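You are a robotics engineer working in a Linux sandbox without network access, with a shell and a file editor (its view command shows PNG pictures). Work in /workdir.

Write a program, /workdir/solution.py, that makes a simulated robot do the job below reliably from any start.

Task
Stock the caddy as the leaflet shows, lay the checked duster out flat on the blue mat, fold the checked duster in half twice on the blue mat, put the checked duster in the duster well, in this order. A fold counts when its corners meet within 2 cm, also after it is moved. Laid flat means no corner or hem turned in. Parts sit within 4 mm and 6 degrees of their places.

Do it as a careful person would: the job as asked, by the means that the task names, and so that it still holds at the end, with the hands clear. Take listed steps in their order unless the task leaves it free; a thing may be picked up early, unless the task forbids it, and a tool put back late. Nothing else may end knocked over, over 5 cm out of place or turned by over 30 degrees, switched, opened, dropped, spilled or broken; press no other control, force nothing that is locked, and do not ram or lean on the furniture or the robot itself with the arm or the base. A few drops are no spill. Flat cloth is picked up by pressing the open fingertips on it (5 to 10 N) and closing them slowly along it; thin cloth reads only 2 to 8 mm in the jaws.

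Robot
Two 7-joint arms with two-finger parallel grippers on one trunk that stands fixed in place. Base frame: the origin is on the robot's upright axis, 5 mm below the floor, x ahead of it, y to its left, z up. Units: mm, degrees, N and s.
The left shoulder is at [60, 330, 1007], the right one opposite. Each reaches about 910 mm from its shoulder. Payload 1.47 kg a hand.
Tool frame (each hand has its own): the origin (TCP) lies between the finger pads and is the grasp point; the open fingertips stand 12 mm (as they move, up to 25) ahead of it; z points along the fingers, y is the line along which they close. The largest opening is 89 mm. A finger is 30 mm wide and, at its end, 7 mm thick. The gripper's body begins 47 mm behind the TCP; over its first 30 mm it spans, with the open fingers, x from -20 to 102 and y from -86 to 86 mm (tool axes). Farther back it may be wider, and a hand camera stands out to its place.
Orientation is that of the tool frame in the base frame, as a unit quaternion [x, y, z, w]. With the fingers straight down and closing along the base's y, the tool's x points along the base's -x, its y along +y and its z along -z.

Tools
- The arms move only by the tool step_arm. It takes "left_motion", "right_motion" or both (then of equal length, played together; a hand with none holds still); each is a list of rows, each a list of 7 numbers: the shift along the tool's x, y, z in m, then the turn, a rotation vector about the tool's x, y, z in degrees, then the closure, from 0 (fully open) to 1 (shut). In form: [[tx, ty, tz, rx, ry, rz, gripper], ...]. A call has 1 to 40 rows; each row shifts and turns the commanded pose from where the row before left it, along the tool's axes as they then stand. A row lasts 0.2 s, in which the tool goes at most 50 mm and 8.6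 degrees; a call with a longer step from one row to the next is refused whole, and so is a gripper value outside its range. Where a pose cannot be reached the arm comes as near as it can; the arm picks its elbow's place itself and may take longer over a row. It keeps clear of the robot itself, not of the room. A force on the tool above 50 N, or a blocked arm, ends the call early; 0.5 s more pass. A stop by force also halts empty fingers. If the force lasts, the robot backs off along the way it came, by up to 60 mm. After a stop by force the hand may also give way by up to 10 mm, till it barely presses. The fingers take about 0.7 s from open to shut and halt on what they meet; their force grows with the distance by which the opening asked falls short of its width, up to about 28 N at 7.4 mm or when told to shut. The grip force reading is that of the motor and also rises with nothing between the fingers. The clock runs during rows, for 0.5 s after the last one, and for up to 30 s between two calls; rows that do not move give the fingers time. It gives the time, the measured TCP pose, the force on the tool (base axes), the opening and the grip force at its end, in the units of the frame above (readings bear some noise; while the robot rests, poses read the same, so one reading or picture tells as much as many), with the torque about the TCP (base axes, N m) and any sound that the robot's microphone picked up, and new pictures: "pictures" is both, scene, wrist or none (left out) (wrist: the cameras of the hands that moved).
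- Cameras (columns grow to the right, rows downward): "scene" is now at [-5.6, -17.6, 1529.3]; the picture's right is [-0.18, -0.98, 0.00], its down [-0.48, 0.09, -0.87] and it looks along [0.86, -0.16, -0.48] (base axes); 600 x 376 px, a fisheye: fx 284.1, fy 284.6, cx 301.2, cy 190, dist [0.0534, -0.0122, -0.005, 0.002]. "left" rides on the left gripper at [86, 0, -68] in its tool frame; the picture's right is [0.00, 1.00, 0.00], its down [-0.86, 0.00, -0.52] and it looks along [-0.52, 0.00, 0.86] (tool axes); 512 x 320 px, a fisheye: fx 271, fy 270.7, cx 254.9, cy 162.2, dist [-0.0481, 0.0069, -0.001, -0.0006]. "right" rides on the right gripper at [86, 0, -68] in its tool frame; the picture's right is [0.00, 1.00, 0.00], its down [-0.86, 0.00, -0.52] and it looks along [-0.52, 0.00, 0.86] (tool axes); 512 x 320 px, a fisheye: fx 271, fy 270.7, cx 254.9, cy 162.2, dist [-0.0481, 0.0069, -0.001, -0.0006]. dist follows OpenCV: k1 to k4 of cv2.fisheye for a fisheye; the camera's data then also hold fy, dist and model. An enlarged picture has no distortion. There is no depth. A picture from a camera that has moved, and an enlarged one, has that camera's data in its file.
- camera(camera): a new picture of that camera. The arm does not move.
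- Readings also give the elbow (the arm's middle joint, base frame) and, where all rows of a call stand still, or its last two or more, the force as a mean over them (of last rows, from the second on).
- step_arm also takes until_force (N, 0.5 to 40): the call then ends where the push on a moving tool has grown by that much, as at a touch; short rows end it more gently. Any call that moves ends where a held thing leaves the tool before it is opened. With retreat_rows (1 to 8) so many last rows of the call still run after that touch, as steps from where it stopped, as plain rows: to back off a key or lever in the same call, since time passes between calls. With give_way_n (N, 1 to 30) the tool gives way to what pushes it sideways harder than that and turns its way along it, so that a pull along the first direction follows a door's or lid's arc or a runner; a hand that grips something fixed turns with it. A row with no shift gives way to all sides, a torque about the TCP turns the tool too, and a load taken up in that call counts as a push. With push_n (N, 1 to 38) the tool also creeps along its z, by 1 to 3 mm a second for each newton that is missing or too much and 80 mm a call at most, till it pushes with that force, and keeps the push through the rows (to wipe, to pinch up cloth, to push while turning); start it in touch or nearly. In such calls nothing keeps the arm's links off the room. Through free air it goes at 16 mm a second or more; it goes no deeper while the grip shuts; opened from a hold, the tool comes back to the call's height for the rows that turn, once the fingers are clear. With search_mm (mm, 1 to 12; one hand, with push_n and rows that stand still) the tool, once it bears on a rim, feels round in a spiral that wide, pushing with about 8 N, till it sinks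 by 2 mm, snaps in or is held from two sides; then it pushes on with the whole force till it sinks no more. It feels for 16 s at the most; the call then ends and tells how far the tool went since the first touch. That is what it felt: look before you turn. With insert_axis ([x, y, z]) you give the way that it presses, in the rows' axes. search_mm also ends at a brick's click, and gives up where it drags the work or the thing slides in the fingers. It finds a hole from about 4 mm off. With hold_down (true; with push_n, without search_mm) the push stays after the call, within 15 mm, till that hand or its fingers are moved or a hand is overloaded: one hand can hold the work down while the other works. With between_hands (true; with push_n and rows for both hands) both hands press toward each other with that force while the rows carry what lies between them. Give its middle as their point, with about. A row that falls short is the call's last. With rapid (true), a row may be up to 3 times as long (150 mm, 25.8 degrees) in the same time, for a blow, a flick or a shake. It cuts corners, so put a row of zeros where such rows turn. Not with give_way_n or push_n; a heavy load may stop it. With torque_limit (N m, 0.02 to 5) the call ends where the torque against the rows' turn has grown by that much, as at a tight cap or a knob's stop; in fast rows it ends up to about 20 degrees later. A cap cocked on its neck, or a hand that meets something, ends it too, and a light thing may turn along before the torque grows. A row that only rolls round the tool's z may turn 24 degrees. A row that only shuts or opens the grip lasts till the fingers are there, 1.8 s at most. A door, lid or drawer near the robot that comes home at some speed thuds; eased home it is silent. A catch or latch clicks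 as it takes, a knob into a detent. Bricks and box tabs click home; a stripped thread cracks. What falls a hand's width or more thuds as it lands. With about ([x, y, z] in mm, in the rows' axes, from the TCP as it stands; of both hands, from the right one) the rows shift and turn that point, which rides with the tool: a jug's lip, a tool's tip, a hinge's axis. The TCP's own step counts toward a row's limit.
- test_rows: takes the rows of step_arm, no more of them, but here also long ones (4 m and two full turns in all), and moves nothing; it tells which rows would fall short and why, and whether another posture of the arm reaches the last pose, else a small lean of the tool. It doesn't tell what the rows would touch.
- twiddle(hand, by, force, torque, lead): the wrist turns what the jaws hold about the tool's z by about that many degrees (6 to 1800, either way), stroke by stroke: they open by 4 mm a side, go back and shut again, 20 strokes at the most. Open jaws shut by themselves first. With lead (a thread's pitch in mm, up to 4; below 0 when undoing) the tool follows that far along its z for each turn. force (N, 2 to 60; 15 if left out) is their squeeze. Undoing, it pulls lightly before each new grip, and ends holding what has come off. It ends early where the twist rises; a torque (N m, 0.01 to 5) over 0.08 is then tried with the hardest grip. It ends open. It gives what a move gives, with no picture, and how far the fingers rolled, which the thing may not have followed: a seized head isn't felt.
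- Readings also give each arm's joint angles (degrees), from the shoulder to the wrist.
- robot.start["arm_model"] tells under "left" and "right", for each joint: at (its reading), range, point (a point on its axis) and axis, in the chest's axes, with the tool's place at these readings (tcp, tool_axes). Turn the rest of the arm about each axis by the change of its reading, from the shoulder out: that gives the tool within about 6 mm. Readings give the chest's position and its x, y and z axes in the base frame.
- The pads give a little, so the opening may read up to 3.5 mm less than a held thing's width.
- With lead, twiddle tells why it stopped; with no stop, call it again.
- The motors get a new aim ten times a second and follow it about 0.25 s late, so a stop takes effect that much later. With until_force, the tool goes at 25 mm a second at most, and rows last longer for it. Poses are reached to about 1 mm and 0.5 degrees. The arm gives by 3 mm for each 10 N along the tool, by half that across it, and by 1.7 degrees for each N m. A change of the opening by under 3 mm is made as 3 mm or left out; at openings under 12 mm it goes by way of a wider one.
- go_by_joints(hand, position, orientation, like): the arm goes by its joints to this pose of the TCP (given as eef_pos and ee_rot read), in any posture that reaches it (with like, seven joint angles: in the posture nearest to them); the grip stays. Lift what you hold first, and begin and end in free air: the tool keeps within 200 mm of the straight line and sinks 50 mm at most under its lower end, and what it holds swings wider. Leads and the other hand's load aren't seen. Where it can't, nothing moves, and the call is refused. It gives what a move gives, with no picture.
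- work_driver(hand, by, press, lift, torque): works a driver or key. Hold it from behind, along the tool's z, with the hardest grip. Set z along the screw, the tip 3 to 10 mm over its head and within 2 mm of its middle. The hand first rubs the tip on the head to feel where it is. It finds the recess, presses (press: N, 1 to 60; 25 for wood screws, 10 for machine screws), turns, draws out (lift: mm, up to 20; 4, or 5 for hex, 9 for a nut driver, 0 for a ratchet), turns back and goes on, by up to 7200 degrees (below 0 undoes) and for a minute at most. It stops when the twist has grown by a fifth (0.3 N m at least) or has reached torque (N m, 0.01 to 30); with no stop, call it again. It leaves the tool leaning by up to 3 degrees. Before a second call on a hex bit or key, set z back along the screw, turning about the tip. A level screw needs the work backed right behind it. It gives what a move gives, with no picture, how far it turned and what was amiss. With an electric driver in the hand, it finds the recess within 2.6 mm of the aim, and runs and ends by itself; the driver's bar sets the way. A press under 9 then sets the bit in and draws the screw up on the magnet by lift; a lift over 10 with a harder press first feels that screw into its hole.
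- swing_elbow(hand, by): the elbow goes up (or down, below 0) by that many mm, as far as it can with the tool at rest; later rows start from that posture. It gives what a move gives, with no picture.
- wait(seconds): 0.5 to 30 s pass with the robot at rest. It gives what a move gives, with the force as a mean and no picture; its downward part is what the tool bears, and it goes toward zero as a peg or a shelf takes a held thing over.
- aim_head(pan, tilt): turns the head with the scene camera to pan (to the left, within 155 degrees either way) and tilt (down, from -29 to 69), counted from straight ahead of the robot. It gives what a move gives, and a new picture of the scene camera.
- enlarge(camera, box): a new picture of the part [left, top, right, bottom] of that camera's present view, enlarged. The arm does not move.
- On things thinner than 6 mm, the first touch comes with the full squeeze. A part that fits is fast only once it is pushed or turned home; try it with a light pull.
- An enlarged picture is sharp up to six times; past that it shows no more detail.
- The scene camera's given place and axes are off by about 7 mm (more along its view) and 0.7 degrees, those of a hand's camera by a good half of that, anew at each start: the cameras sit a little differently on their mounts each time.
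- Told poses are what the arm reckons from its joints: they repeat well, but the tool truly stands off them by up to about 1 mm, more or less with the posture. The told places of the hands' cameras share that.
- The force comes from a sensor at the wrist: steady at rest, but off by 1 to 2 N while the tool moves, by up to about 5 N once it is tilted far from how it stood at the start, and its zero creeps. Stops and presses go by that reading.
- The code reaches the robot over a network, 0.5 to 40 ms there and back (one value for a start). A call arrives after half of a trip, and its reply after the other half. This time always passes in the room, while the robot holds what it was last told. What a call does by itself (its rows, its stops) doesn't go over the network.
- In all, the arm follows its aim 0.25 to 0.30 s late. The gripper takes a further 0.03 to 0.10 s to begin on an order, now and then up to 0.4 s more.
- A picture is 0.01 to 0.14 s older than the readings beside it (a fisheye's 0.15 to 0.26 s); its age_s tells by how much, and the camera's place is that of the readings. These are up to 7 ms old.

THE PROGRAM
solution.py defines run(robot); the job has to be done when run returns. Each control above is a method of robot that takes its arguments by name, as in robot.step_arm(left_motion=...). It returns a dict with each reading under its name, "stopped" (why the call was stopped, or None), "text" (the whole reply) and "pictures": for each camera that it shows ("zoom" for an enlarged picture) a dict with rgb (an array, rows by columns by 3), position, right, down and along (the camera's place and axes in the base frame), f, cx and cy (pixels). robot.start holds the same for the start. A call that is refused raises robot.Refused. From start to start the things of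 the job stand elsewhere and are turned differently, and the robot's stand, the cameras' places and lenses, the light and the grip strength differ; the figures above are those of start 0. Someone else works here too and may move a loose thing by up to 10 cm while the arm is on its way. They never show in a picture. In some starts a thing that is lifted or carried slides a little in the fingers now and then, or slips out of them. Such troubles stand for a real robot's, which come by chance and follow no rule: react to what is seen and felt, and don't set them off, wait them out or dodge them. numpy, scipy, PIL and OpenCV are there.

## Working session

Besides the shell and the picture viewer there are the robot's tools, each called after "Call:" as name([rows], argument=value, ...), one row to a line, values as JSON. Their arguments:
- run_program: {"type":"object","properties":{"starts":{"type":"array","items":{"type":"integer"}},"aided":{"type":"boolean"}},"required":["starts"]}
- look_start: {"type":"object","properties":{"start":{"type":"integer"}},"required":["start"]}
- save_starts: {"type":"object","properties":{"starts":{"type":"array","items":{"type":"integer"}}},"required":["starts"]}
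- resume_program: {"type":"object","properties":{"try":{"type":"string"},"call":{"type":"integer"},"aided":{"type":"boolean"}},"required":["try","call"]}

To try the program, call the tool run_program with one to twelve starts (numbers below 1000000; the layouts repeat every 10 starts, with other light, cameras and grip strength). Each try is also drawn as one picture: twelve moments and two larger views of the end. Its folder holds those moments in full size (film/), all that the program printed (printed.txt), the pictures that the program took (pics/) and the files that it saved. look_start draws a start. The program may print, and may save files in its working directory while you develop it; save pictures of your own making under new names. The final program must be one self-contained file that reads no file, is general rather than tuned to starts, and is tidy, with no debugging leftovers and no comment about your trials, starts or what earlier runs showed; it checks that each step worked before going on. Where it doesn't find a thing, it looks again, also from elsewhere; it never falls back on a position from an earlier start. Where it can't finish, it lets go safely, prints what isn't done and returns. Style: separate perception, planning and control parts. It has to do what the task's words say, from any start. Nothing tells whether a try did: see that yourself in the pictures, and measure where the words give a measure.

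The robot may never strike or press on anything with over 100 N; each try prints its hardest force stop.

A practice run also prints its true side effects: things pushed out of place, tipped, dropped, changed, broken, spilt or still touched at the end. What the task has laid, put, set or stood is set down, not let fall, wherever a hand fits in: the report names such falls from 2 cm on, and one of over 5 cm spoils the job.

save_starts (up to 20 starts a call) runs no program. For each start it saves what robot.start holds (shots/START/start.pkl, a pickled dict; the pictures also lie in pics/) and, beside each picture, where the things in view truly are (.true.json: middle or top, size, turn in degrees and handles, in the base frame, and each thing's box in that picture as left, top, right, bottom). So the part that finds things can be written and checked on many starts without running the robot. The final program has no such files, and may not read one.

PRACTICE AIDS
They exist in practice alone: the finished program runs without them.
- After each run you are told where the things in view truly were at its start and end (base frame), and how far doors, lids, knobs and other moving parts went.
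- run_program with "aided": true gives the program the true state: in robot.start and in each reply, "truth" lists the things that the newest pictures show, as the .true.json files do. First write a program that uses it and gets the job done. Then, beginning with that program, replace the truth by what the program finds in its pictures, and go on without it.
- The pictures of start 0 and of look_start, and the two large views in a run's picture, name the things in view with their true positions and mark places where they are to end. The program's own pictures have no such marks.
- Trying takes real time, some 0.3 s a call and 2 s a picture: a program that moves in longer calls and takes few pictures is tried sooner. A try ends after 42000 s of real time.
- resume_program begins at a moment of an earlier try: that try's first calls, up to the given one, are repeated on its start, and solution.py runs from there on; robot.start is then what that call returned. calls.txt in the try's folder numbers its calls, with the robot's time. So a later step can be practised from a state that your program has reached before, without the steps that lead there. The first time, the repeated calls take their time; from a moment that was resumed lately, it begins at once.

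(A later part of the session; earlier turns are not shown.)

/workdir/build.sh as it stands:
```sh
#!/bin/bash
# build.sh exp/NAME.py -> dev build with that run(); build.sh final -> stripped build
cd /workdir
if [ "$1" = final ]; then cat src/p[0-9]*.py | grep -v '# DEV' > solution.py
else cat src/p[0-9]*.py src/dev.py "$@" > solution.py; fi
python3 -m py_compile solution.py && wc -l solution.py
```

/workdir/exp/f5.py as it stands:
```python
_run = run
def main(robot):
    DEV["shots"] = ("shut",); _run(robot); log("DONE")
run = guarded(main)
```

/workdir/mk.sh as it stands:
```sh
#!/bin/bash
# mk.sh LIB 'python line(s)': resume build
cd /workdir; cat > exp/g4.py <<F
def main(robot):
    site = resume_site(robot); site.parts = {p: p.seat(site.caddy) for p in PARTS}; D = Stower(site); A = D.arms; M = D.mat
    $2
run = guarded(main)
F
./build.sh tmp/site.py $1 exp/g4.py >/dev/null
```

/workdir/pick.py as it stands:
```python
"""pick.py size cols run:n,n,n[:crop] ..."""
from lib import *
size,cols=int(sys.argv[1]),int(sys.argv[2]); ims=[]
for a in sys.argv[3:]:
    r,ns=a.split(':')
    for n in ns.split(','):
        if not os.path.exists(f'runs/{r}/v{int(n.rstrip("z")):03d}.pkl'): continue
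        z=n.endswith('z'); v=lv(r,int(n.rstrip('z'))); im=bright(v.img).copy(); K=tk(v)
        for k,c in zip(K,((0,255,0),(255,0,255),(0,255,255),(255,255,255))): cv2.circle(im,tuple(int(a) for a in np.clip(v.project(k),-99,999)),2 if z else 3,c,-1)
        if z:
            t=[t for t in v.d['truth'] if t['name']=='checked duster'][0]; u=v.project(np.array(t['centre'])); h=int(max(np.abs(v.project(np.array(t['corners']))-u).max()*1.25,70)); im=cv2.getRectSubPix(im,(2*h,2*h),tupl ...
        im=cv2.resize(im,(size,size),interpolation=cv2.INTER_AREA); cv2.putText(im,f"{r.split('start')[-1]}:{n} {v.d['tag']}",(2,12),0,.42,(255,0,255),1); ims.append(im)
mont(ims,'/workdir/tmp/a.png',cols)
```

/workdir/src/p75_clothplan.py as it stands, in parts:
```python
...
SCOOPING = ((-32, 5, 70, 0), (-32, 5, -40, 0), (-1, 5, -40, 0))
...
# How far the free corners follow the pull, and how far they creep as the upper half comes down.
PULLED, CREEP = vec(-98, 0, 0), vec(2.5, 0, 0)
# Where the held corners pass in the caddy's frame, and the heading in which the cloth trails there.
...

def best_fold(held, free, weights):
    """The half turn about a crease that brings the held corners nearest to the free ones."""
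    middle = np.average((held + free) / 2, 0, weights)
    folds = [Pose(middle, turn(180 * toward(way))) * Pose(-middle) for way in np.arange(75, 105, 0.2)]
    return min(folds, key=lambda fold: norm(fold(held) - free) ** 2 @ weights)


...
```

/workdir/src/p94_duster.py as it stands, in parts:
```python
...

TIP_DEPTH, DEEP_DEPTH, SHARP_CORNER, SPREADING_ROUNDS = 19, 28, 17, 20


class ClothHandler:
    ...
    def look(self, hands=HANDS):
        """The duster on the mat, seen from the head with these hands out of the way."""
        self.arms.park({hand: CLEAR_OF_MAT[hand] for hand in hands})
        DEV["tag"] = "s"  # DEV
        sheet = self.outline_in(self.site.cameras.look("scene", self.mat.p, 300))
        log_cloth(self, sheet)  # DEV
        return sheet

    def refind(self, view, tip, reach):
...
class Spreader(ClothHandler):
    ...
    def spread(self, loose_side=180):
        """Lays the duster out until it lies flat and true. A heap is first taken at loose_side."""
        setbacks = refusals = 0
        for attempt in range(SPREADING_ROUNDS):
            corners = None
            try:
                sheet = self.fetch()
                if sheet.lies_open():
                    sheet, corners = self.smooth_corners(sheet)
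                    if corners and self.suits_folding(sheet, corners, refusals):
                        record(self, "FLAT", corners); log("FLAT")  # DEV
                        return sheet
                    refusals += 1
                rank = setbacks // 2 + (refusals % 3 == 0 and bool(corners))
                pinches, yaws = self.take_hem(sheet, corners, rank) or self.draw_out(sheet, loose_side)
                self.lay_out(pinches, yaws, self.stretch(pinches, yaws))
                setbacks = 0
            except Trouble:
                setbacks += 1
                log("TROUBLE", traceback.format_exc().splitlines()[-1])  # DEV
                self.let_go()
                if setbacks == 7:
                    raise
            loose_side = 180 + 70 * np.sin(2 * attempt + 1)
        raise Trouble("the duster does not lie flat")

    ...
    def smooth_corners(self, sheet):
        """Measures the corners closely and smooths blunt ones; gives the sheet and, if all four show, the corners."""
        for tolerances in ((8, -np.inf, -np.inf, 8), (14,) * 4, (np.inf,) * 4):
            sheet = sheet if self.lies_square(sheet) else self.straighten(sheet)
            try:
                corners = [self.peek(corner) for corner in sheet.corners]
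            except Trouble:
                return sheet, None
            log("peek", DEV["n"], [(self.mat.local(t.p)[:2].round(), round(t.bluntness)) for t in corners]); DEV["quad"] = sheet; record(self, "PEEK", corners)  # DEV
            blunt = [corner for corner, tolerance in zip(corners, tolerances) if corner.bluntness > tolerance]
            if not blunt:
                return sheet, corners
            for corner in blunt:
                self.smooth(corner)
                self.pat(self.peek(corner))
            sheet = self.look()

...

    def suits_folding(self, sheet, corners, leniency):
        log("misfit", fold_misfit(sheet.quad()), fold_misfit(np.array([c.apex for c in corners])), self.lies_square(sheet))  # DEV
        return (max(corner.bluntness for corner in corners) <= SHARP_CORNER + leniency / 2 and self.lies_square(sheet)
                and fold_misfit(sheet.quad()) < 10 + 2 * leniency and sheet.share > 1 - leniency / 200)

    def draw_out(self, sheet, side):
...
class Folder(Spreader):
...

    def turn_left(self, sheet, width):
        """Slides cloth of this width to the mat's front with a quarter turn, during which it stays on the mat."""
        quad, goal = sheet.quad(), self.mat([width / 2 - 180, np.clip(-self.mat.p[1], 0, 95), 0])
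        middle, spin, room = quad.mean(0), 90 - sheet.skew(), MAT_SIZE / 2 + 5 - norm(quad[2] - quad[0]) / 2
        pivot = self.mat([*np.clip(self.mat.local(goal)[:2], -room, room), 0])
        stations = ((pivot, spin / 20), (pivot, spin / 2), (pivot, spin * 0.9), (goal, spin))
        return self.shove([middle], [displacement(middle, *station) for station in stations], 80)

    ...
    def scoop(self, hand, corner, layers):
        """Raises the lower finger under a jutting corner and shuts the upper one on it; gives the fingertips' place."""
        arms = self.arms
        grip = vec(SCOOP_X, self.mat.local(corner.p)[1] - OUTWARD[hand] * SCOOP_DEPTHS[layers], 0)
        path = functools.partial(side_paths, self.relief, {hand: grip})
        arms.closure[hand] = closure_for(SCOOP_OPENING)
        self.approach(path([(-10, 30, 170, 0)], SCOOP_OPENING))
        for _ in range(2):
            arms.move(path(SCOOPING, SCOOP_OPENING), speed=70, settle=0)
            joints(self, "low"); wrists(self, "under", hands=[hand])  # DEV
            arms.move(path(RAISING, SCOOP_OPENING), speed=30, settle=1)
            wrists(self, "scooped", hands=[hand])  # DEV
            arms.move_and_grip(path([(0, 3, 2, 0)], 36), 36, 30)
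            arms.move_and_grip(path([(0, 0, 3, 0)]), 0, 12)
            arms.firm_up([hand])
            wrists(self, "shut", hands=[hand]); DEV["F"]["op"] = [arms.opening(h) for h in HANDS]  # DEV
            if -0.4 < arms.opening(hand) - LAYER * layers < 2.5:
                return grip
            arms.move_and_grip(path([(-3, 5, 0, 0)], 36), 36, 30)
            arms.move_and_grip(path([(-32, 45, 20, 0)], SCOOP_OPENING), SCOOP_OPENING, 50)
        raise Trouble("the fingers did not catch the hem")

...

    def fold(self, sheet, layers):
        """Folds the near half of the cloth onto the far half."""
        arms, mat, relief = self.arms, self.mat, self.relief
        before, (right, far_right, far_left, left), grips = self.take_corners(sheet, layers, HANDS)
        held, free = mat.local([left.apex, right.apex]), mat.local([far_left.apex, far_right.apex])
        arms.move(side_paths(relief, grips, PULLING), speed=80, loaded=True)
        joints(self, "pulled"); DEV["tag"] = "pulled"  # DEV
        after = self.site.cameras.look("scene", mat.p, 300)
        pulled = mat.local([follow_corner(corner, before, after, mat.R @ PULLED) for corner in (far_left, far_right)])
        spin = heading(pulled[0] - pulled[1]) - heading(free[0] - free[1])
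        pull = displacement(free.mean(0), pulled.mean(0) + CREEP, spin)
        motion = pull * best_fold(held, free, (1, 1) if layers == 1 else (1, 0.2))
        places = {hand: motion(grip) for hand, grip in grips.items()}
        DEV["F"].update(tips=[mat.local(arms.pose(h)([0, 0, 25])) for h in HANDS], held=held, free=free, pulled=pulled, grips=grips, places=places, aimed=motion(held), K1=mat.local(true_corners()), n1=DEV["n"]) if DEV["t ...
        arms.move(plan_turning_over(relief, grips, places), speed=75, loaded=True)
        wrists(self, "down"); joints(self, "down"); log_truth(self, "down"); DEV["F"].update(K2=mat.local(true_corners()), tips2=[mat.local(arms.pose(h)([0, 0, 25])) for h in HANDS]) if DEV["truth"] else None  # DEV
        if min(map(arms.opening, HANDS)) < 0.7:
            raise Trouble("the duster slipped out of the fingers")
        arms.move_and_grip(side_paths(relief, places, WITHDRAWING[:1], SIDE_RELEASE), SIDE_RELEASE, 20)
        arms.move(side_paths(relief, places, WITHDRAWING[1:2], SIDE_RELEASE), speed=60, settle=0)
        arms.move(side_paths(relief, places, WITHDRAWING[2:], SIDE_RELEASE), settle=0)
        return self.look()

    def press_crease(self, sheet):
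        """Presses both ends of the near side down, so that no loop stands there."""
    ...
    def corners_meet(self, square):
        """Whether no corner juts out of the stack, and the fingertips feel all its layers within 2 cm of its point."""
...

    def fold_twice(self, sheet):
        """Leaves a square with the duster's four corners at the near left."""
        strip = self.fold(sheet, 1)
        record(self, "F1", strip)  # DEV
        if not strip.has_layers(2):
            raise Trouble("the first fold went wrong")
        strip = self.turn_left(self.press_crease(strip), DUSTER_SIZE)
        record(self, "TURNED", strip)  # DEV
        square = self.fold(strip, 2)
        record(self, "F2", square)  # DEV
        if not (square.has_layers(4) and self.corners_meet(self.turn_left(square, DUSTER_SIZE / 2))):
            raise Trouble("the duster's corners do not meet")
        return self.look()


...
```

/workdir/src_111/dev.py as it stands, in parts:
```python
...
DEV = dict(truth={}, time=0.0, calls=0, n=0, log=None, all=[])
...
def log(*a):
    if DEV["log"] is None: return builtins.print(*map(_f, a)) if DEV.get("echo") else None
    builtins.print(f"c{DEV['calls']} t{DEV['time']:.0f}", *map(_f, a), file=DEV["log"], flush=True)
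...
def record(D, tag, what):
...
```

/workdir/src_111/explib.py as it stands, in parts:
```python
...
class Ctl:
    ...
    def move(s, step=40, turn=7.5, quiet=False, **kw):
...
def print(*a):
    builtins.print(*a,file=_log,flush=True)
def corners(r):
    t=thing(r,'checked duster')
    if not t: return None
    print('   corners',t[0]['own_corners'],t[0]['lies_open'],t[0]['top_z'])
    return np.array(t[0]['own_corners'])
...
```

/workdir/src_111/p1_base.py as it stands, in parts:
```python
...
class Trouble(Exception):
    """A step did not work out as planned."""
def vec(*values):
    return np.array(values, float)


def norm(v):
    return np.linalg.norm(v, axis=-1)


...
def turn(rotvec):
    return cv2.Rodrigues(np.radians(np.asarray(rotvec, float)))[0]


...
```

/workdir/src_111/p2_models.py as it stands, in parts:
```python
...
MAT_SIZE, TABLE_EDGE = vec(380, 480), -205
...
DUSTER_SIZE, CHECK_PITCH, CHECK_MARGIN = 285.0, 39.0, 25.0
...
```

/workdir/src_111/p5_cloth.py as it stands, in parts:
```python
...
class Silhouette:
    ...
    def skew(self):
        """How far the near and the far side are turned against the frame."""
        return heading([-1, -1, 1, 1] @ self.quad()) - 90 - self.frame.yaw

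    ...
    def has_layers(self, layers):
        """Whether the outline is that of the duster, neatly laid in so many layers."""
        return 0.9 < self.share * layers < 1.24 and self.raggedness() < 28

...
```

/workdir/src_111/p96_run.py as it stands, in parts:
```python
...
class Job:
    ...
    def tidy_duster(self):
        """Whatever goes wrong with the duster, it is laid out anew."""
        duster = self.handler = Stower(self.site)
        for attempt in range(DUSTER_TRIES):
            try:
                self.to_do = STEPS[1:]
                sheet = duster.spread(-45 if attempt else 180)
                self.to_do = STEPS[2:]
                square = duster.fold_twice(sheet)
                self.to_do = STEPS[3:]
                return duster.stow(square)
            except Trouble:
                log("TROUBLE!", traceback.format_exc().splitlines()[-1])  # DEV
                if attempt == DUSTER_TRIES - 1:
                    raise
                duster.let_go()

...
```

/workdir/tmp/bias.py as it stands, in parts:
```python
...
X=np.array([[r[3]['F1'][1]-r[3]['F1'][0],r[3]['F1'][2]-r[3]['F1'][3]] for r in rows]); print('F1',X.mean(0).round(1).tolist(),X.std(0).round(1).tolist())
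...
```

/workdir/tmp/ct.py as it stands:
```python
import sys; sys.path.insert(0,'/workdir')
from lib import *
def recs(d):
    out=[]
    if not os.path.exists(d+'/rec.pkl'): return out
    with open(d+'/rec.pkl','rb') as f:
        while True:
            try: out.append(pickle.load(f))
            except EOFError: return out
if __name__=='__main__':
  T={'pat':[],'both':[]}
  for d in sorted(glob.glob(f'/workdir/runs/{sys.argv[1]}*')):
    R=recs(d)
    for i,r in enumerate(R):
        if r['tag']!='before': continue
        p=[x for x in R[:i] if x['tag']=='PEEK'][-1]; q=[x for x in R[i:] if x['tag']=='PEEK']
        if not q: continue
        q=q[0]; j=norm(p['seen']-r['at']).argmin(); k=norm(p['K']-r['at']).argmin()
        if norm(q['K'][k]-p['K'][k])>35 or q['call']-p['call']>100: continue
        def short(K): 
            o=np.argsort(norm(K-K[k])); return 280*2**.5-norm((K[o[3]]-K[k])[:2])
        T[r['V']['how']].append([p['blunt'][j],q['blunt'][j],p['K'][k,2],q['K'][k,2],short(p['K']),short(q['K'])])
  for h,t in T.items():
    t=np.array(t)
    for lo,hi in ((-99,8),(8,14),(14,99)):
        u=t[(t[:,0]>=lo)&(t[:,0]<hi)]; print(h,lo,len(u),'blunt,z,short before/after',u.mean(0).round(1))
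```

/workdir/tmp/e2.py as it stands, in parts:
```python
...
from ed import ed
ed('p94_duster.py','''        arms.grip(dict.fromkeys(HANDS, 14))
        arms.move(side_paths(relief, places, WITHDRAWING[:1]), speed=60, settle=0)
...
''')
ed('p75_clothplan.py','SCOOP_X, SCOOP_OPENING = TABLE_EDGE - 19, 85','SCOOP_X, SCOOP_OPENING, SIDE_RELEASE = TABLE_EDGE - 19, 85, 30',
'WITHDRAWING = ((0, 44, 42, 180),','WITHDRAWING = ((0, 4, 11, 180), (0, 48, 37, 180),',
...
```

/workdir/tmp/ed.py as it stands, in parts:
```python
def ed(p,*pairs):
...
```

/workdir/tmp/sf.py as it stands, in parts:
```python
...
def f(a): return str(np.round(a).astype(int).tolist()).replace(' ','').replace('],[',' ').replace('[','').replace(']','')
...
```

```bash
cd /workdir; cat >> tmp/bias.py <<'E'
print(np.corrcoef(X.reshape(len(X),-1).T).round(2))
for r,x in zip(rows,X):
    if norm(x).max()>15: print(r[0],f(x[0]),'|',f(x[1]),'blunt',f(r[1]))
E
python3 tmp/bias.py 097,104,109 | tail -22; python3 tmp/sf.py 109 2>&1 | cut -c1-250 | head -30; sed -n 1,30p tmp/sf.py | cut -c1-330
```

```text
    top up 18 [[1.1, 0.1, -0.7], [-1.1, -0.1, 0.7], [3.4, 1.2, 2.7], [2.5, -5.1, 5.0]]
    top down 16 [[-0.8, 0.2, -1.7], [0.8, -0.2, 1.7], [-1.2, 0.2, 4.0], [-2.6, -5.3, 10.3]]
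F1 [[-1.0, -0.0, 3.6], [-0.2, -0.0, 3.5]] [[5.5, 6.5, 5.3], [5.9, 6.6, 5.1]]
-4 [13.8 16.3] 0.293 | [14.2 15.6] 0.265 | [15.  15.2] 0.259 | [16.1 15.2] 0.285 | [17.3 15.6] 0.344
-2 [13.5 15.8] 0.269 | [14.  15.1] 0.245 | [14.8 14.6] 0.242 | [15.9 14.8] 0.268 | [17.2 15.3] 0.333
0 [13.6 15.5] 0.254 | [14.1 14.8] 0.232 | [14.9 14.5] 0.235 | [15.9 14.8] 0.269 | [17.2 15.3] 0.338
2 [14.  15.5] 0.247 | [14.5 14.9] 0.233 | [15.2 14.7] 0.241 | [16.1 15. ] 0.278 | [17.3 15.6] 0.348
[[ 1.   -0.28  0.15 -0.19 -0.15  0.28]
 [-0.28  1.    0.05  0.03  0.06 -0.4 ]
 [ 0.15  0.05  1.   -0.01  0.14  0.16]
 [-0.19  0.03 -0.01  1.   -0.13  0.15]
 [-0.15  0.06  0.14 -0.13  1.   -0.08]
 [ 0.28 -0.4   0.16  0.15 -0.08  1.  ]]
106 -9,13,-1 | 4,-4,-4 blunt 8,6,8,13
t94 7,6,12 | -6,-8,0 blunt 10,4,7,5
t98 -3,11,7 | 5,16,5 blunt 7,5,-2,1
113 5,-6,15 | 11,1,15 blunt 0,2,8,4
115 -16,3,8 | 3,5,5 blunt 5,6,1,8
116 -6,-6,1 | -1,-12,12 blunt 8,10,5,11
130 -1,-7,0 | 12,-16,5 blunt 7,9,5,4
133 10,-13,-7 | -6,-4,15 blunt 11,12,4,-1
137 8,-3,15 | -13,-8,7 blunt 14,3,3,-5
130 F1 71 1.4 2.2 peek 2,-8 -3,-3 |jaw -4,-11 2,0 |rel 13,0 6,-5 |trk 3,1 4,-5 |moved -3,-1 7,-1 |aimed 5,-3 0,6 |ERR 12,-16,5 -1,7,0
132 F1 115 1.6 2.0 peek 0,0 0,1 |jaw -8,-7 -5,4 |rel 13,3 10,-6 |trk 12,-1 5,-4 |moved 4,2 -1,0 |aimed 6,10 -1,-2 |ERR -5,4,9 1,0,1
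133 F1 77 2.0 2.0 peek 13,-2 -4,2 |jaw -18,-14 4,9 |rel 14,14 7,-3 |trk 1,-5 3,0 |moved 1,4 4,-5 |aimed 1,-4 4,2 |ERR -6,-4,15 10,13,-7
134 F1 75 1.9 1.6 peek 9,4 -6,0 |jaw -6,0 -3,1 |rel 7,6 8,-4 |trk 0,4 4,1 |moved 7,7 2,-1 |aimed 5,5 0,0 |ERR -2,1,0 -1,-2,1
135 F1 67 1.5 1.5 peek -2,2 -1,5 |jaw -9,-5 -4,4 |rel 8,10 5,-3 |trk 6,-2 7,0 |moved 4,3 0,-1 |aimed 7,6 -2,4 |ERR -4,10,-1 -10,7,5
136 F1 70 1.5 1.5 peek 4,1 0,0 |jaw -8,-5 -5,5 |rel 6,8 6,-7 |trk 6,-2 4,-1 |moved 2,1 -1,-2 |aimed 4,-3 1,4 |ERR -6,-1,3 -1,4,3
137 F1 156 1.7 1.7 peek 11,-7 -4,4 |jaw -21,-14 0,7 |rel 18,15 6,3 |trk 5,2 5,2 |moved 3,0 1,-1 |aimed -3,-8 8,-5 |ERR -13,-8,7 8,3,15
138 F1 102 2.0 1.6 peek -2,1 3,0 |jaw -4,-2 -3,6 |rel 6,6 8,-5 |trk 12,-9 5,7 |moved 5,5 -2,0 |aimed 3,-1 2,1 |ERR -10,6,-6 2,-4,4
139 F1 117 2.0 2.0 peek 7,1 -1,-2 |jaw -8,0 0,3 |rel 14,4 9,-4 |trk 4,2 6,11 |moved 1,1 2,-11 |aimed 6,2 -1,3 |ERR 5,3,6 2,5,11
141 F1 83 2.0 1.7 peek -3,2 1,-3 |jaw -10,-1 0,4 |rel 12,7 6,-4 |trk 7,-2 3,-6 |moved 0,1 3,-1 |aimed -1,2 6,-11 |ERR -5,9,-2 6,-3,4
143 F1 122 1.7 1.7 peek -2,-2 5,2 |jaw -2,-9 -4,5 |rel 8,5 5,-6 |trk 2,3 2,-4 |moved 4,1 1,-1 |aimed 2,3 3,-3 |ERR 2,-6,4 0,2,6
   peek 2,1,-3 -1,0,-2 +- 7,2,4 4,3,7;   jaw -8,-5,18 -3,4,17 +- 3,6,2 3,1,1;   rel 12,6,-22 6,-4,-23 +- 6,3,6 2,2,6;   trk 5,-1,8 4,0,8 +- 3,5,8 2,6,5;   moved 3,1,-2 1,-1,-1 +- 3,2,3 3,0,1;   aimed 4,2,0 1,1,0 +- 3,5,0 3,4,0;   ERR -5,1,4 1,3,4 +- 
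130 F2 85 2.5 3.2 peek -4,-5 12,9 |jaw -1,-8 -23,8 |rel 8,4 13,8 |trk -3,-1 5,0 |moved -1,2 -1,2 |aimed 2,-1 2,-1 |ERR 11,-7,2 -14,11,1
132 F2 129 2.3 2.7 peek -1,-1 5,2 |jaw -12,-2 -10,-2 |rel 13,7 8,7 |trk 3,2 5,0 |moved 1,2 1,3 |aimed 3,0 3,0 |ERR 1,0,4 -4,1,7
133 F2 91 2.8 2.8 peek 7,-6 0,-10 |jaw -3,-7 -17,-9 |rel 1,1 14,9 |trk -3,3 8,-9 |moved 5,0 7,0 |aimed 3,0 3,0 |ERR 1,-11,25 -13,6,-1
134 F2 89 2.5 2.8 peek -1,-2 1,1 |jaw -9,-4 -11,-3 |rel 15,2 12,4 |trk -2,-1 0,-2 |moved 1,3 0,3 |aimed 4,1 4,1 |ERR 10,-5,5 4,-1,5
135 F2 81 2.4 2.8 peek -3,0 6,3 |jaw -7,-2 -9,-1 |rel 14,2 6,4 |trk -7,-6 1,2 |moved 7,-3 4,-4 |aimed 2,-1 2,-1 |ERR 10,6,3 -6,1,3
136 F2 84 2.4 2.4 peek 3,5 2,-1 |jaw -9,-1 -19,-2 |rel 10,10 20,10 |trk 0,-2 4,0 |moved 4,-1 1,0 |aimed 2,-1 2,-1 |ERR 1,9,7 0,6,4
137 F2 171 2.5 2.8 peek -2,0 6,-12 |jaw 0,-4 -12,-10 |rel 2,5 9,6 |trk -3,4 0,-4 |moved 4,3 -1,2 |aimed 5,3 5,3 |ERR 2,-5,9 -2,-1,10
138 F2 116 2.7 2.3 peek 1,-6 5,6 |jaw -13,-7 -14,1 |rel 12,6 8,7 |trk -5,0 -1,2 |moved 1,1 4,-1 |aimed 3,0 3,0 |ERR 8,-2,14 -4,7,8
139 F2 131 2.8 2.8 peek 4,-3 0,1 |jaw -2,-9 -9,-2 |rel 3,7 13,2 |trk -4,1 2,0 |moved -1,3 0,3 |aimed 3,-1 3,-1 |ERR 9,-8,4 7,-5,11
141 F2 97 2.3 3.3 peek -1,-1 7,3 |jaw -16,-1 -17,-4 |rel 15,8 9,13 |trk 2,-4 4,2 |moved 2,7 0,6 |aimed 2,1 2,1 |ERR -2,3,11 -10,-1,8
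143 F2 136 2.4 2.9 peek 0,-1 3,1 |jaw -6,-5 -17,-5 |rel 16,2 19,9 |trk 1,2 4,1 |moved 3,2 2,2 |aimed 3,0 3,0 |ERR 9,-9,2 -1,-1,7
   peek -1,-1,1 5,1,8 +- 2,2,7 4,2,4;   jaw -7,-4,20 -14,-2,21 +- 7,4,2 5,3,2;   rel 12,5,-23 12,7,-25 +- 5,3,7 5,3,7;   trk -3,0,8 4,0,7 +- 3,3,7 4,3,3;   moved 2,2,-3 1,2,-3 +- 2,2,1 2,1,1;   aimed 3,0,0 3,0,0 +- 0,1,0 0,1,0;   ERR 8,-5,5 -4,1,7 +-
import sys; sys.path.insert(0,'/workdir/tmp')
from ct import *
def f(a): return str(np.round(a).astype(int).tolist()).replace(' ','').replace('],[',' ').replace('[','').replace(']','')
def folds(run,tag):
  for d in sorted(glob.glob(f'/workdir/runs/{run}*')):
    for r in recs(d):
        if r['tag']!=tag: continue
        F=r['F']; K1=F['K1']; o=np.argsort(K1[:,0]); held,free=o[:2],o[2:]
        if tag=='F1': held=held[np.argsort(-K1[held,1])]; free=free[np.argsort(-K1[free,1])]; s=[0,1]
        else: s=[0,0]
        yield d,r,F,held,free,s
if __name__=='__main__':
 for tag in ('F1','F2'):
  T=[]
  for d,r,F,held,free,s in folds(sys.argv[1],tag):
        G=np.array([F['grips'][h] for h in HANDS]); jaw=(F['held']-G)*[-1,1,1]
        row=[(F['K0'][held]-F['held'][s]),F['K2'][held]-np.array(F['tips2'])[s]-jaw[s],(r['K']-F['K2'])[held],F['K1'][free]-F['pulled'][s],(r['K']-F['K1'])[free],(F['aimed']-F['pulled'])[s],r['K'][held]-r['K'][free]]; T.append(row)
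        if len(sys.argv)<3: print(d[-3:].strip('t'),tag,F['n0'],*F['op'],*[n+' '+f(a if n=='|ERR' else a[:,:2]) for n,a in zip(('peek','|jaw','|rel','|trk','|moved','|aimed','|ERR'),row)])
  if len(T)>2:
    for n,m,s in zip(('peek','jaw','rel','trk','moved','aimed','ERR'),np.median(T,0),1.48*np.median(np.abs(T-np.median(T,0)),0)): print('  ',n,f(m),'+-',f(s),end=';')
    print()
```

```bash
cd /workdir; cp -r src src_117; cat > tmp/e1.py <<'E'
exec(open('/workdir/tmp/ed.py').read())
ed('p75_clothplan.py','vec(-98, 0, 0), vec(2.5, 0, 0)','vec(-98, 0, 0), vec(3.5, 0, 0)')
ed('p96_run.py',
'''                sheet = duster.spread(-45 if attempt else 180)''','''                sheet, corners = duster.spread(-45 if attempt else 180)''',
'duster.fold_twice(sheet)','duster.fold_twice(sheet, corners)')
ed('p94_duster.py',
'''TIP_DEPTH, DEEP_DEPTH, SHARP_CORNER, SPREADING_ROUNDS = 19, 28, 17, 20
''','''TIP_DEPTH, DEEP_DEPTH, SPREADING_ROUNDS = 19, 28, 20
# The bluntness from which a corner's tip is taken to curl upward, and to be turned in.
CURLED_UP, TURNED_IN = 6, 17
''',
'<= SHARP_CORNER + leniency','<= TURNED_IN + leniency',
'''        """Lays the duster out until it lies flat and true. A heap is first taken at loose_side."""''',
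'''        """Lays the duster out flat and true; gives it and its corners. A heap is first taken at loose_side."""''',
'''                        return sheet
                    refusals += 1''','''                        return sheet, corners
                    refusals += 1''',
'''    def suits_folding(self, sheet, corners, leniency):
''','''    def suits_folding(self, sheet, corners, leniency):
        """Whether the cloth lies flat and true, and has a far corner that will not gape once it is turned over."""
''',
''' and sheet.share > 1 - leniency / 200)''',''' and sheet.share > 1 - leniency / 200
                and max(corner.bluntness for corner in corners[1:3]) > CURLED_UP - leniency ** 2)''',
('    def turn_left(self, sheet, width):','        pivot = self.mat'),
'''    def turn(self, sheet, width, way=1):
        """Slides cloth of this width to the mat's front with a quarter turn to the left (1) or the right (-1)."""
        quad, goal = sheet.quad(), self.mat([width / 2 - 180, np.clip(-self.mat.p[1], 0, 95), 0])
        middle, spin, room = quad.mean(0), 90 * way - sheet.skew(), MAT_SIZE / 2 + 5 - norm(quad[2] - quad[0]) / 2
''',
'''    def fold(self, sheet, layers):
        """Folds the near half of the cloth onto the far half."""''',
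'''    def fold(self, sheet, layers, weights):
        """Folds the near half of the cloth onto the far half; weights tell how much the left and right side matter."""''',
'best_fold(held, free, (1, 1) if layers == 1 else (1, 0.2))','best_fold(held, free, weights)',
('    def fold_twice(self, sheet):','''            raise Trouble("the duster's corners do not meet")'''),
'''    def fold_twice(self, sheet, corners):
        """Leaves a square with the duster's four corners at the near left.

        The far corner that curls up the more ends on top, where it is turned over and curls toward the others.
        """
        left_on_top = corners[2].bluntness > min(corners[1].bluntness - 2, CURLED_UP + 4)
        strip = self.fold(sheet, 1, (1, 1))
        record(self, "F1", strip); log("LEFT ON TOP", left_on_top)  # DEV
        if not strip.has_layers(2):
            raise Trouble("the first fold went wrong")
        strip = self.turn(self.press_crease(strip), DUSTER_SIZE, 1 if left_on_top else -1)
        record(self, "TURNED", strip)  # DEV
        square = self.fold(strip, 2, (1, 0.2) if left_on_top else (0.2, 1))
        record(self, "F2", square)  # DEV
        if not square.has_layers(4):
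            raise Trouble("the second fold went wrong")
        for _ in range(1 if left_on_top else 2):
            square = self.turn(square, DUSTER_SIZE / 2)
        if not self.corners_meet(square):
''')
E
python3 tmp/e1.py; grep -n "turn_left\|SHARP_CORNER" src/p*.py; grep -n "^def turn" src/*.py; grep -B3 "FLAT" runs/109_start133/log.txt runs/110_start161/log.txt| cut -c1-170
python3 mksite.py 109_start133; ./mk.sh exp/none.py 's = D.look(); c = [D.peek(k) for k in s.corners]; log([k.bluntness for k in c]); D.stow(D.fold_twice(s, c))'
```

```text
src/p1_base.py:58:def turn(rotvec):
src/p1_base.py:62:def turn_z(angle):
runs/109_start133/log.txt-c299 t629 LOOK 70 share 1.01 [292 290 281 282] rag 6 | [[115,214,2],[-153,215,2],[-168,-63,8],[116,-68,15]] open 0.95 top 15
runs/109_start133/log.txt-c307 t641 peek 74 [[[-160.  -63.] 12] [[114. -66.] 11] [[119. 214.] -1] [[-163.  214.] 4]]
runs/109_start133/log.txt-c307 t641 misfit 4.83 4.73 True
runs/109_start133/log.txt:c307 t641 FLAT
--
runs/110_start161/log.txt-c614 t1351 LOOK 122 share 1.04 [285 293 291 288] rag 9 | 
runs/110_start161/log.txt-c622 t1363 peek 126 [[[-165.  -94.] 5] [[116. -94.] 11] [[135. 188.] -6] [[-154.  190.] 5]]
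runs/110_start161/log.txt-c622 t1363 misfit 10.61 12.83 True
runs/110_start161/log.txt:c622 t1363 FLAT
```

```bash
cd /workdir; sed -i 's/def turn(self, sheet/def swivel(self, sheet/; s/self\.turn(/self.swivel(/' src/p94_duster.py; grep -n swivel src/p94_duster.py; ./mk.sh exp/none.py 's = D.look(); c = [D.peek(k) for k in s.corners]; log([k.bluntness for k in c]); D.stow(D.fold_twice(s, c))'
```

```text
351:    def swivel(self, sheet, width, way=1):
469:        strip = self.swivel(self.press_crease(strip), DUSTER_SIZE, 1 if left_on_top else -1)
476:            square = self.swivel(square, DUSTER_SIZE / 2)
```

Call:
resume_program(try="109_start133", call=298, aided=true)

```text
start 133: the program ran to its end; ended at 1065 s after 218 calls; force stops 0; side effects: none; picture: runs/118_start133/film.png
truly, at the start (base frame, mm): chalk carton middle [529.0, 475.0, 798.0], turned -88.0 degrees; chalk carton middle [532.0, 387.0, 798.0], turned -88.0 degrees; chalk carton middle [534.0, 299.0, 798.0], turned -88.0 degrees; chalk carton middle [537.0, 211.0, 798.0], turned -88.0 degrees; board rubber middle [542.0, 24.0, 774.0], turned 115.0 degrees; chalk holder middle [695.0, 46.0, 808.0], turned -88.0 degrees; checked duster middle [754.0, -223.0, 763.0], its own corners [[735.0, -167.0, 745.0], [668.0, -229.0, 761.0], [812.0, -297.0, 745.0], [815.0, -184.0, 745.0]], 24% lying open; blue mat top [691.0, -228.0, 745.0], turned -88.0 degrees; duster well top [711.0, 202.0, 761.0], turned -88.0 degrees
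truly, at the end (base frame, mm): chalk carton middle [728.0, 416.0, 803.0], turned -88.0 degrees; chalk carton middle [624.0, 413.0, 803.0], turned -89.0 degrees; chalk carton middle [780.0, 418.0, 803.0], turned -88.0 degrees; chalk carton middle [677.0, 415.0, 803.0], turned -88.0 degrees; board rubber middle [752.0, 340.0, 779.0], turned 91.0 degrees; chalk holder middle [638.0, 336.0, 815.0], turned -60.0 degrees; checked duster middle [651.0, -140.0, 748.0], its own corners [[794.0, -198.0, 745.0], [788.0, -195.0, 760.0], [517.0, -217.0, 749.0], [508.0, -208.0, 753.0]], 49% lying open; blue mat top [691.0, -228.0, 745.0], turned -88.0 degrees; duster well top [711.0, 202.0, 761.0], turned -88.0 degrees; blackboard caddy middle [708.0, 273.0, 773.0], turned -88.0 degrees; caddy kit board middle [660.0, 271.0, 762.0], turned -88.0 degrees
EXC Trouble("the duster's corners could not be taken")
```

```bash
cd /workdir; d=$(ls -d runs/118*); grep -v " J \|under\|scooped\|follow\|restore" $d/log.txt | cut -c1-190
```

```text
c3 t630 site 09_start133
c5 t631 LOOK 1 share 1.01 [292 289 281 282] rag 6 | [[115,214,2],[-153,215,2],[-168,-63,8],[116,-68,15]] open 0.95 top 15
c5 t631 foot 190.00 115 215.00
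c7 t632 LOOK 2 share 1.01 [292 290 281 282] rag 5 | [[115,214,2],[-153,215,2],[-168,-63,8],[116,-68,15]] open 0.95 top 15
c15 t645 [12.25 10.61 -0.71 3.62]
c25 t666 slid [[left 0.00 [0.5 1.3 3.9]] [right 0.00 [ 1.  -0.1  3.1]]]
c29 t672 LOOK 9 share 0.95 [269 289 269 282] rag 6 | [[61,165,2],[-207,166,-11],[-228,-106,-6],[58,-117,15]] open 0.95 top 14
c42 t699    shut None  [[-223.6  139.4    3.2] [-164.2 -357.   331.5]] [2.00 88.80] [[-0.3 -0.1  0.5] [ 0.2 -0.2  0.3]]
c47 t713    shut None  [[-223.6  139.3    3.2] [-223.5  -77.4    3.4]] [2.00 2.00] [[-0.2  0.2  0.4] [0.1 0.  3.7]]
c50 t722    down None  [[-29.6 132.1  16.5] [-40.3 -86.   15.1]] [2.00 2.00] [[ 0.2  0.  -0.6] [ 0.3 -0.3  0.3]]
c51 t722    down 15 [[-33,161,2],[-52,145,29],[-38,-108,30],[-42,-117,16]] open 0.48 top 34
c57 t734 LOOK 16 share 0.50 [138 286 148 292] rag 8 | [[-32,163,2],[-36,157,18],[-30,-111,5],[-39,-122,10]] open 0.48 top 25
c57 t734 RESULT F1 18.00 
c57 t734 LEFT ON TOP False
c65 t751 LOOK 17 share 0.50 [142 284 152 281] rag 11 | [[-34,161,2],[-37,155,17],[-37,-111,4],[-47,-120,9]] open 0.48 top 18
c70 t766 slid [[right 0.00 [-0.5 -0.6  4.3]]]
c74 t772 LOOK 18 share 0.51 [301 148 285 138] rag 12 | [[106,39,2],[100,42,17],[-168,24,4],[-178,34,9]] open 0.48 top 19
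c74 t772 RESULT TURNED 17.00 
c75 t776    off left [ 474.2 -164.7  860.   -50.1   12.8  -15.3] 4.56 0.51 147.14 [30.30 30.20 21.60 104.30 -21.20 28.70 14.00] []
c83 t790 slid [[right 0.00 [0.8 0.2 2.8]]]
c87 t796 LOOK 21 share 0.48 [276 146 267 139] rag 11 | [[58,33,2],[52,37,17],[-219,24,0],[-229,34,1]] open 0.48 top 18
c88 t800    off left [ 426.4 -163.9  860.   -53.4   11.9  -16.1] 3.80 0.38 177.15 [31.00 25.30 23.50 111.90 -20.20 26.20 14.00] []
c100 t825    shut None  [[-223.3  132.6    3.6] [-164.1 -356.6  332.2]] [7.60 88.80] [[ 0.2 -0.2 -0.3] [ 0.3 -0.3  0.3]]
c106 t840    shut None  [[-223.6  132.     2.9] [-164.1 -356.6  332.2]] [8.00 88.80] [[ 0.1  0.  -0.3] [ 0.3 -0.3  0.2]]
c108 t844 TROUBLE <run_path>.Trouble: the fingers did not catch the hem
c113 t852 LOOK 26 share 0.48 [277 148 267 138] rag 12 | [[58,33,2],[52,37,17],[-218,23,1],[-228,33,3]] open 0.48 top 18
c118 t864 slid [[right 0.00 [-0.5 -0.2  2.6]]]
c122 t870 LOOK 27 share 0.51 [299 148 291 138] rag 9 | [[100,32,2],[94,35,17],[-174,22,5],[-183,32,9]] open 0.49 top 18
c131 t888 slid [[right 0.00 [ 1.1 -0.4  3.1]]]
c135 t894 LOOK 30 share 0.48 [277 148 268 138] rag 12 | [[59,32,2],[52,36,17],[-219,23,0],[-229,33,2]] open 0.48 top 18
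c136 t898    off left [ 426.8 -164.7  860.   -53.5   11.9  -16.1] 3.57 0.18 176.25 [31.00 25.30 23.70 111.20 -20.40 26.60 14.30] []
c138 t902    off left [ 600.  400. 1080.   -0.    0.    0.] 3.07 0.41 72.63 [-10.90 14.20 3.90 80.90 -0.70 85.00 -7.30] []
c148 t922    shut None  [[-224.4  130.9    2.3] [-161.4 -357.2  332.7]] [8.00 88.80] [[ 0.   0.  -0.3] [0.3 0.  0.5]]
c154 t937    shut None  [[-223.8  131.4    2.8] [-161.4 -357.2  332.7]] [8.00 88.80] [[ 0.1 -0.1  0. ] [ 0.2 -0.3  0.5]]
c156 t941 TROUBLE <run_path>.Trouble: the fingers did not catch the hem
c161 t950 LOOK 35 share 0.48 [277 147 268 139] rag 12 | [[59,32,2],[52,36,17],[-218,22,2],[-228,31,3]] open 0.49 top 18
c166 t962 slid [[right 0.00 [ 0.2 -0.3  2.1]]]
c170 t968 LOOK 36 share 0.52 [301 148 292 138] rag 9 | [[101,31,2],[95,34,17],[-174,20,5],[-183,30,9]] open 0.48 top 18
c179 t986 slid [[right 0.00 [ 1.2 -0.3  3. ]]]
c183 t992 LOOK 39 share 0.48 [276 147 270 138] rag 11 | [[59,27,2],[52,31,17],[-218,20,1],[-228,30,2]] open 0.49 top 18
c196 t1020    shut None  [[-223.5  128.5    3. ] [-161.6 -357.9  331.5]] [8.00 88.80] [[ 0.2  0.2 -0.1] [ 0.4 -0.4  0.5]]
c202 t1035    shut None  [[-223.9  128.6    3.3] [-161.6 -357.9  331.5]] [7.60 88.80] [[ 0.1  0.2 -0.1] [ 0.3 -0.3  0.6]]
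c204 t1039 TROUBLE <run_path>.Trouble: the fingers did not catch the hem
c209 t1047 LOOK 44 share 0.48 [276 146 269 139] rag 12 | [[59,27,2],[53,31,17],[-217,19,2],[-227,28,4]] open 0.49 top 18
c214 t1059 slid [[right 0.00 [-0.7 -0.3  3.3]]]
c218 t1065 LOOK 45 share 0.52 [303 146 295 138] rag 10 | [[103,27,2],[97,30,17],[-174,16,6],[-183,26,10]] open 0.49 top 18
c218 t1065 Traceback (most recent call last):
  File "solution.py", line 2826, in run
    try: main(Spy(robot))
         ~~~~^^^^^^^^^^^^
  File "solution.py", line 2875, in main
    s = D.look(); c = [D.peek(k) for k in s.corners]; log([k.bluntness for k in c]); D.stow(D.fold_twice(s, c))
                                                                                            ~~~~~~~~~~~~^^^^^^
  File "solution.py", line 2675, in fold_twice
    square = self.fold(strip, 2, (1, 0.2) if left_on_top else (0.2, 1))
  File "solution.py", line 2616, in fold
    before, (right, far_right, far_left, left), grips = self.take_corners(sheet, layers, HANDS)
                                                        ~~~~~~~~~~~~~~~~~^^^^^^^^^^^^^^^^^^^^^^
  File "solution.py", line 2611, in take_corners
    raise Trouble("the duster's corners could not be taken")
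<run_path>.Trouble: the duster's corners could not be taken
```

```bash
cd /workdir; python3 pick.py 300 5 118_start133:16,17,18,20,25; grep -h " shut " runs/1{04,09,10}_*/log.txt | grep -o "\] \[[0-9.]* [0-9.]*\] \[" | tr -d '[]' | awk '{v=($2>80)?$1:$2; print v}' | sort -n | uniq -c | awk '{printf "%s:%s ", $2,$1}'; grep -c "did not catch the hem" runs/1{04,09,10}_*/log.txt | grep -v ":0"
```

```text
1.40:1 1.50:15 1.60:20 1.70:6 1.80:2 1.90:2 2.00:18 2.10:3 2.20:7 2.30:4 2.40:16 2.50:5 2.70:13 2.80:16 2.90:11 3.20:2 3.30:1 3.90:4 4.10:2 4.30:9 4.40:9 4.50:5 4.60:1 4.70:1 4.80:5 4.90:1 5.00:1 5.20:1 5.90:1 runs/109_start138/log.txt:1
```

View /workdir/tmp/a.png

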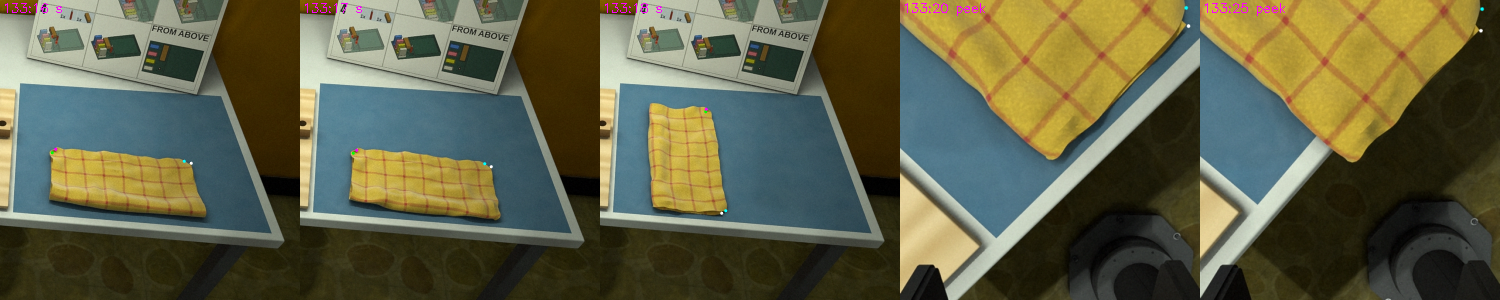

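```bash
cd /workdir; grep -B4 "did not catch the hem" runs/109_start138/log.txt | cut -c1-170; cat > tmp/e1.py <<'E'
exec(open('/workdir/tmp/ed.py').read())
ed('p94_duster.py',
'''        for _ in range(2):
            arms.move(path(SCOOPING''','''        # Cloth that reads too thick is tried anew, but a stiff loop at the end of a crease stays that thick.
        for excess in (2.5, 8):
            arms.move(path(SCOOPING''',
'''LAYER * layers < 2.5:''','''LAYER * layers < excess:''')
E
python3 tmp/e1.py; ./mk.sh exp/none.py 's = D.look(); c = [D.peek(k) for k in s.corners]; log([k.bluntness for k in c]); D.stow(D.fold_twice(s, c))'
```

```text
c589 t1307 J low [[-8 78 67 114 30 -22 -17] [-44 16 20 76 -6 89 -25]]
c589 t1307    under None  [[-218.8   99.8  -11.5] [-140.  -293.6  330.7]] [84.60 88.90] [[-0.1 -0.5 -0.1] [ 0.5  0.6 -0.4]]
c590 t1310    scooped None  [[-224.    99.4   29.5] [-140.  -293.6  330.7]] [85.00 88.90] [[-0.2 -0.3  0.2] [ 0.4  0.6 -0.4]]
c593 t1314    shut [137] [[-226,161,27],[-215,165,29],[-215,163,26],[-218,155,20]] open 0.26 top 29 [[-223.8  128.5    4.1] [-140.  -293.6  330.8]] [3.90 88.90] [[-0.5 -0
c595 t1319 TROUBLE <run_path>.Trouble: the fingers did not catch the hem
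```

Call:
resume_program(try="109_start133", call=298, aided=true)

```text
start 133: the program ran to its end; ended at 1010 s after 188 calls; force stops 0; side effects: none; picture: runs/119_start133/film.png
truly, at the start (base frame, mm): chalk carton middle [529.0, 475.0, 798.0], turned -88.0 degrees; chalk carton middle [532.0, 387.0, 798.0], turned -88.0 degrees; chalk carton middle [534.0, 299.0, 798.0], turned -88.0 degrees; chalk carton middle [537.0, 211.0, 798.0], turned -88.0 degrees; board rubber middle [542.0, 24.0, 774.0], turned 115.0 degrees; chalk holder middle [695.0, 46.0, 808.0], turned -88.0 degrees; checked duster middle [754.0, -223.0, 763.0], its own corners [[735.0, -167.0, 745.0], [668.0, -229.0, 761.0], [812.0, -297.0, 745.0], [815.0, -184.0, 745.0]], 24% lying open; blue mat top [691.0, -228.0, 745.0], turned -88.0 degrees; duster well top [711.0, 202.0, 761.0], turned -88.0 degrees
truly, at the end (base frame, mm): chalk carton middle [728.0, 416.0, 803.0], turned -88.0 degrees; chalk carton middle [625.0, 413.0, 803.0], turned -89.0 degrees; chalk carton middle [780.0, 418.0, 803.0], turned -88.0 degrees; chalk carton middle [677.0, 415.0, 803.0], turned -88.0 degrees; board rubber middle [752.0, 340.0, 779.0], turned 91.0 degrees; chalk holder middle [638.0, 336.0, 815.0], turned -60.0 degrees; checked duster middle [722.0, 204.0, 766.0], its own corners [[781.0, 267.0, 761.0], [790.0, 275.0, 770.0], [793.0, 271.0, 770.0], [783.0, 275.0, 768.0]], 26% lying open; blue mat top [691.0, -228.0, 745.0], turned -88.0 degrees; duster well top [711.0, 202.0, 761.0], turned -88.0 degrees; caddy kit board middle [660.0, 271.0, 762.0], turned -88.0 degrees; blackboard caddy middle [708.0, 273.0, 773.0], turned -88.0 degrees; school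 t-shirt middle [951.0, 225.0, 780.0], its own corners (two of the hem, then the upper outer ends) [[870.0, 227.0, 746.0], [945.0, 248.0, 746.0], [970.0, 127.0, 746.0], [888.0, 296.0, 747.0]], the middle of its top edge [1044.0, 175.0, 746.0], 17% lying open
```

```bash
cd /workdir; d=$(ls -d runs/119*); grep -v " J \|under\|scooped\|follow\|restore\| off \|slid" $d/log.txt | cut -c1-190 | tail -32
```

```text
c7 t632 LOOK 2 share 1.01 [292 290 281 282] rag 5 | [[115,214,2],[-153,215,2],[-168,-63,8],[116,-68,15]] open 0.95 top 15
c15 t645 [12.20 11.41 -0.66 3.61]
c29 t672 LOOK 9 share 0.95 [269 289 270 281] rag 5 | [[62,166,2],[-207,166,-11],[-227,-105,-5],[58,-117,15]] open 0.96 top 14
c42 t698    shut None  [[-223.9  140.1    3.2] [-160.5 -358.8  331.2]] [2.00 88.80] [[-0.1  0.2  0.2] [ 0.2 -0.3  0.4]]
c47 t712    shut None  [[-223.9  140.1    3.2] [-224.3  -77.4    3.6]] [2.00 2.00] [[-0.2  0.1  0. ] [0.3 0.1 1.4]]
c50 t721    down None  [[-28.4 133.1  16.5] [-40.5 -84.8  14.4]] [2.00 2.00] [[-0.1 -0.2 -0.4] [ 0.5 -0.4  0.2]]
c51 t721    down 15 [[-34,162,2],[-48,146,28],[-37,-106,29],[-43,-117,16]] open 0.47 top 34
c57 t734 LOOK 16 share 0.50 [139 288 147 292] rag 7 | [[-33,165,2],[-36,158,18],[-30,-110,4],[-40,-122,10]] open 0.48 top 25
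c57 t734 RESULT F1 18.00 
c57 t734 LEFT ON TOP False
c65 t752 LOOK 17 share 0.50 [144 280 151 286] rag 11 | [[-36,162,2],[-39,156,17],[-35,-108,3],[-45,-119,8]] open 0.48 top 18
c74 t773 LOOK 18 share 0.51 [300 148 288 139] rag 9 | [[107,39,2],[99,41,17],[-167,23,4],[-177,32,9]] open 0.48 top 19
c74 t773 RESULT TURNED 17.00 
c87 t797 LOOK 21 share 0.47 [274 144 269 140] rag 10 | [[58,31,2],[50,34,17],[-219,23,0],[-230,33,0]] open 0.48 top 18
c100 t826    shut None  [[-224.2  131.8    2.7] [-162.9 -357.5  330.4]] [8.40 88.80] [[ 0.1 -0.2 -0.2] [ 0.2 -0.5  0.1]]
c106 t840    shut None  [[-224.   130.8    4.6] [-162.9 -357.4  330.4]] [2.80 88.80] [[-0.5 -0.5  2.6] [ 0.3 -0.3  0.2]]
c111 t855    shut None  [[-224.2  130.3    4.8] [-224.7   68.7    5.6]] [2.80 2.80] [[-0.3 -1.   2.6] [-0.2  2.7  6.2]]
c114 t863    down None  [[-40.  122.3  13. ] [-42.   62.   11.9]] [2.80 2.80] [[ 0.4 -4.2 -0.4] [0.3 4.2 0.7]]
c115 t863    down 27 [[-40,26,2],[-46,31,13],[-53,25,38],[-35,33,31]] open 0.25 top 37
c120 t874 LOOK 28 share 0.25 [145 143 139 142] rag 6 | [[-38,30,2],[-36,27,13],[-41,22,14],[-30,36,7]] open 0.24 top 36
c120 t874 RESULT F2 19.00 
c129 t894 LOOK 29 share 0.25 [146 146 138 137] rag 6 | [[-49,154,2],[-46,156,13],[-41,151,14],[-55,161,7]] open 0.25 top 33
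c138 t913 LOOK 30 share 0.27 [152 141 149 148] rag 6 | [[-178,154,2],[-180,158,12],[-177,161,13],[-184,150,8]] open 0.25 top 32
c148 t931 CHECK 0.60 8 0
c150 t934 LOOK 32 share 0.27 [151 142 151 148] rag 6 | [[-177,153,2],[-181,159,10],[-178,162,11],[-184,151,8]] open 0.25 top 32
c150 t934 RESULT PROBED 13.00 
c152 t937 caddy [-0.1 -0.1 -0. ] -0.01 0.92
c165 t962 LOOK 36 share 0.22 [120 142 124 146] rag 5 | [[-215,150,-13],[-231,158,1],[-228,160,3],[-231,150,-1]] open 0.24 top 30
c179 t992 firmed [[4.30 27.50]]
c179 t992    shut None  [[-224.4  122.7    6.6] [-161.3 -356.4  333.8]] [4.30 88.80] [[-0.5 -0.8  5.8] [ 0.3 -0.5  0.5]]
c182 t1001    down 41 [[71,489,58],[72,498,67],[71,497,68],[68,503,60]] open 0.21 top 70
c188 t1010 RESULT WELL 16.00 [[104,492,18],[113,500,27],[116,496,27],[106,500,25]] open 0.26 top 47
```

```bash
cd /workdir; ./build.sh exp/f5.py; ./build.sh final >/dev/null; awk 'length>120' solution.py; ./build.sh exp/f5.py; cp -r src src_120
```

```text
2870 solution.py
2870 solution.py
```

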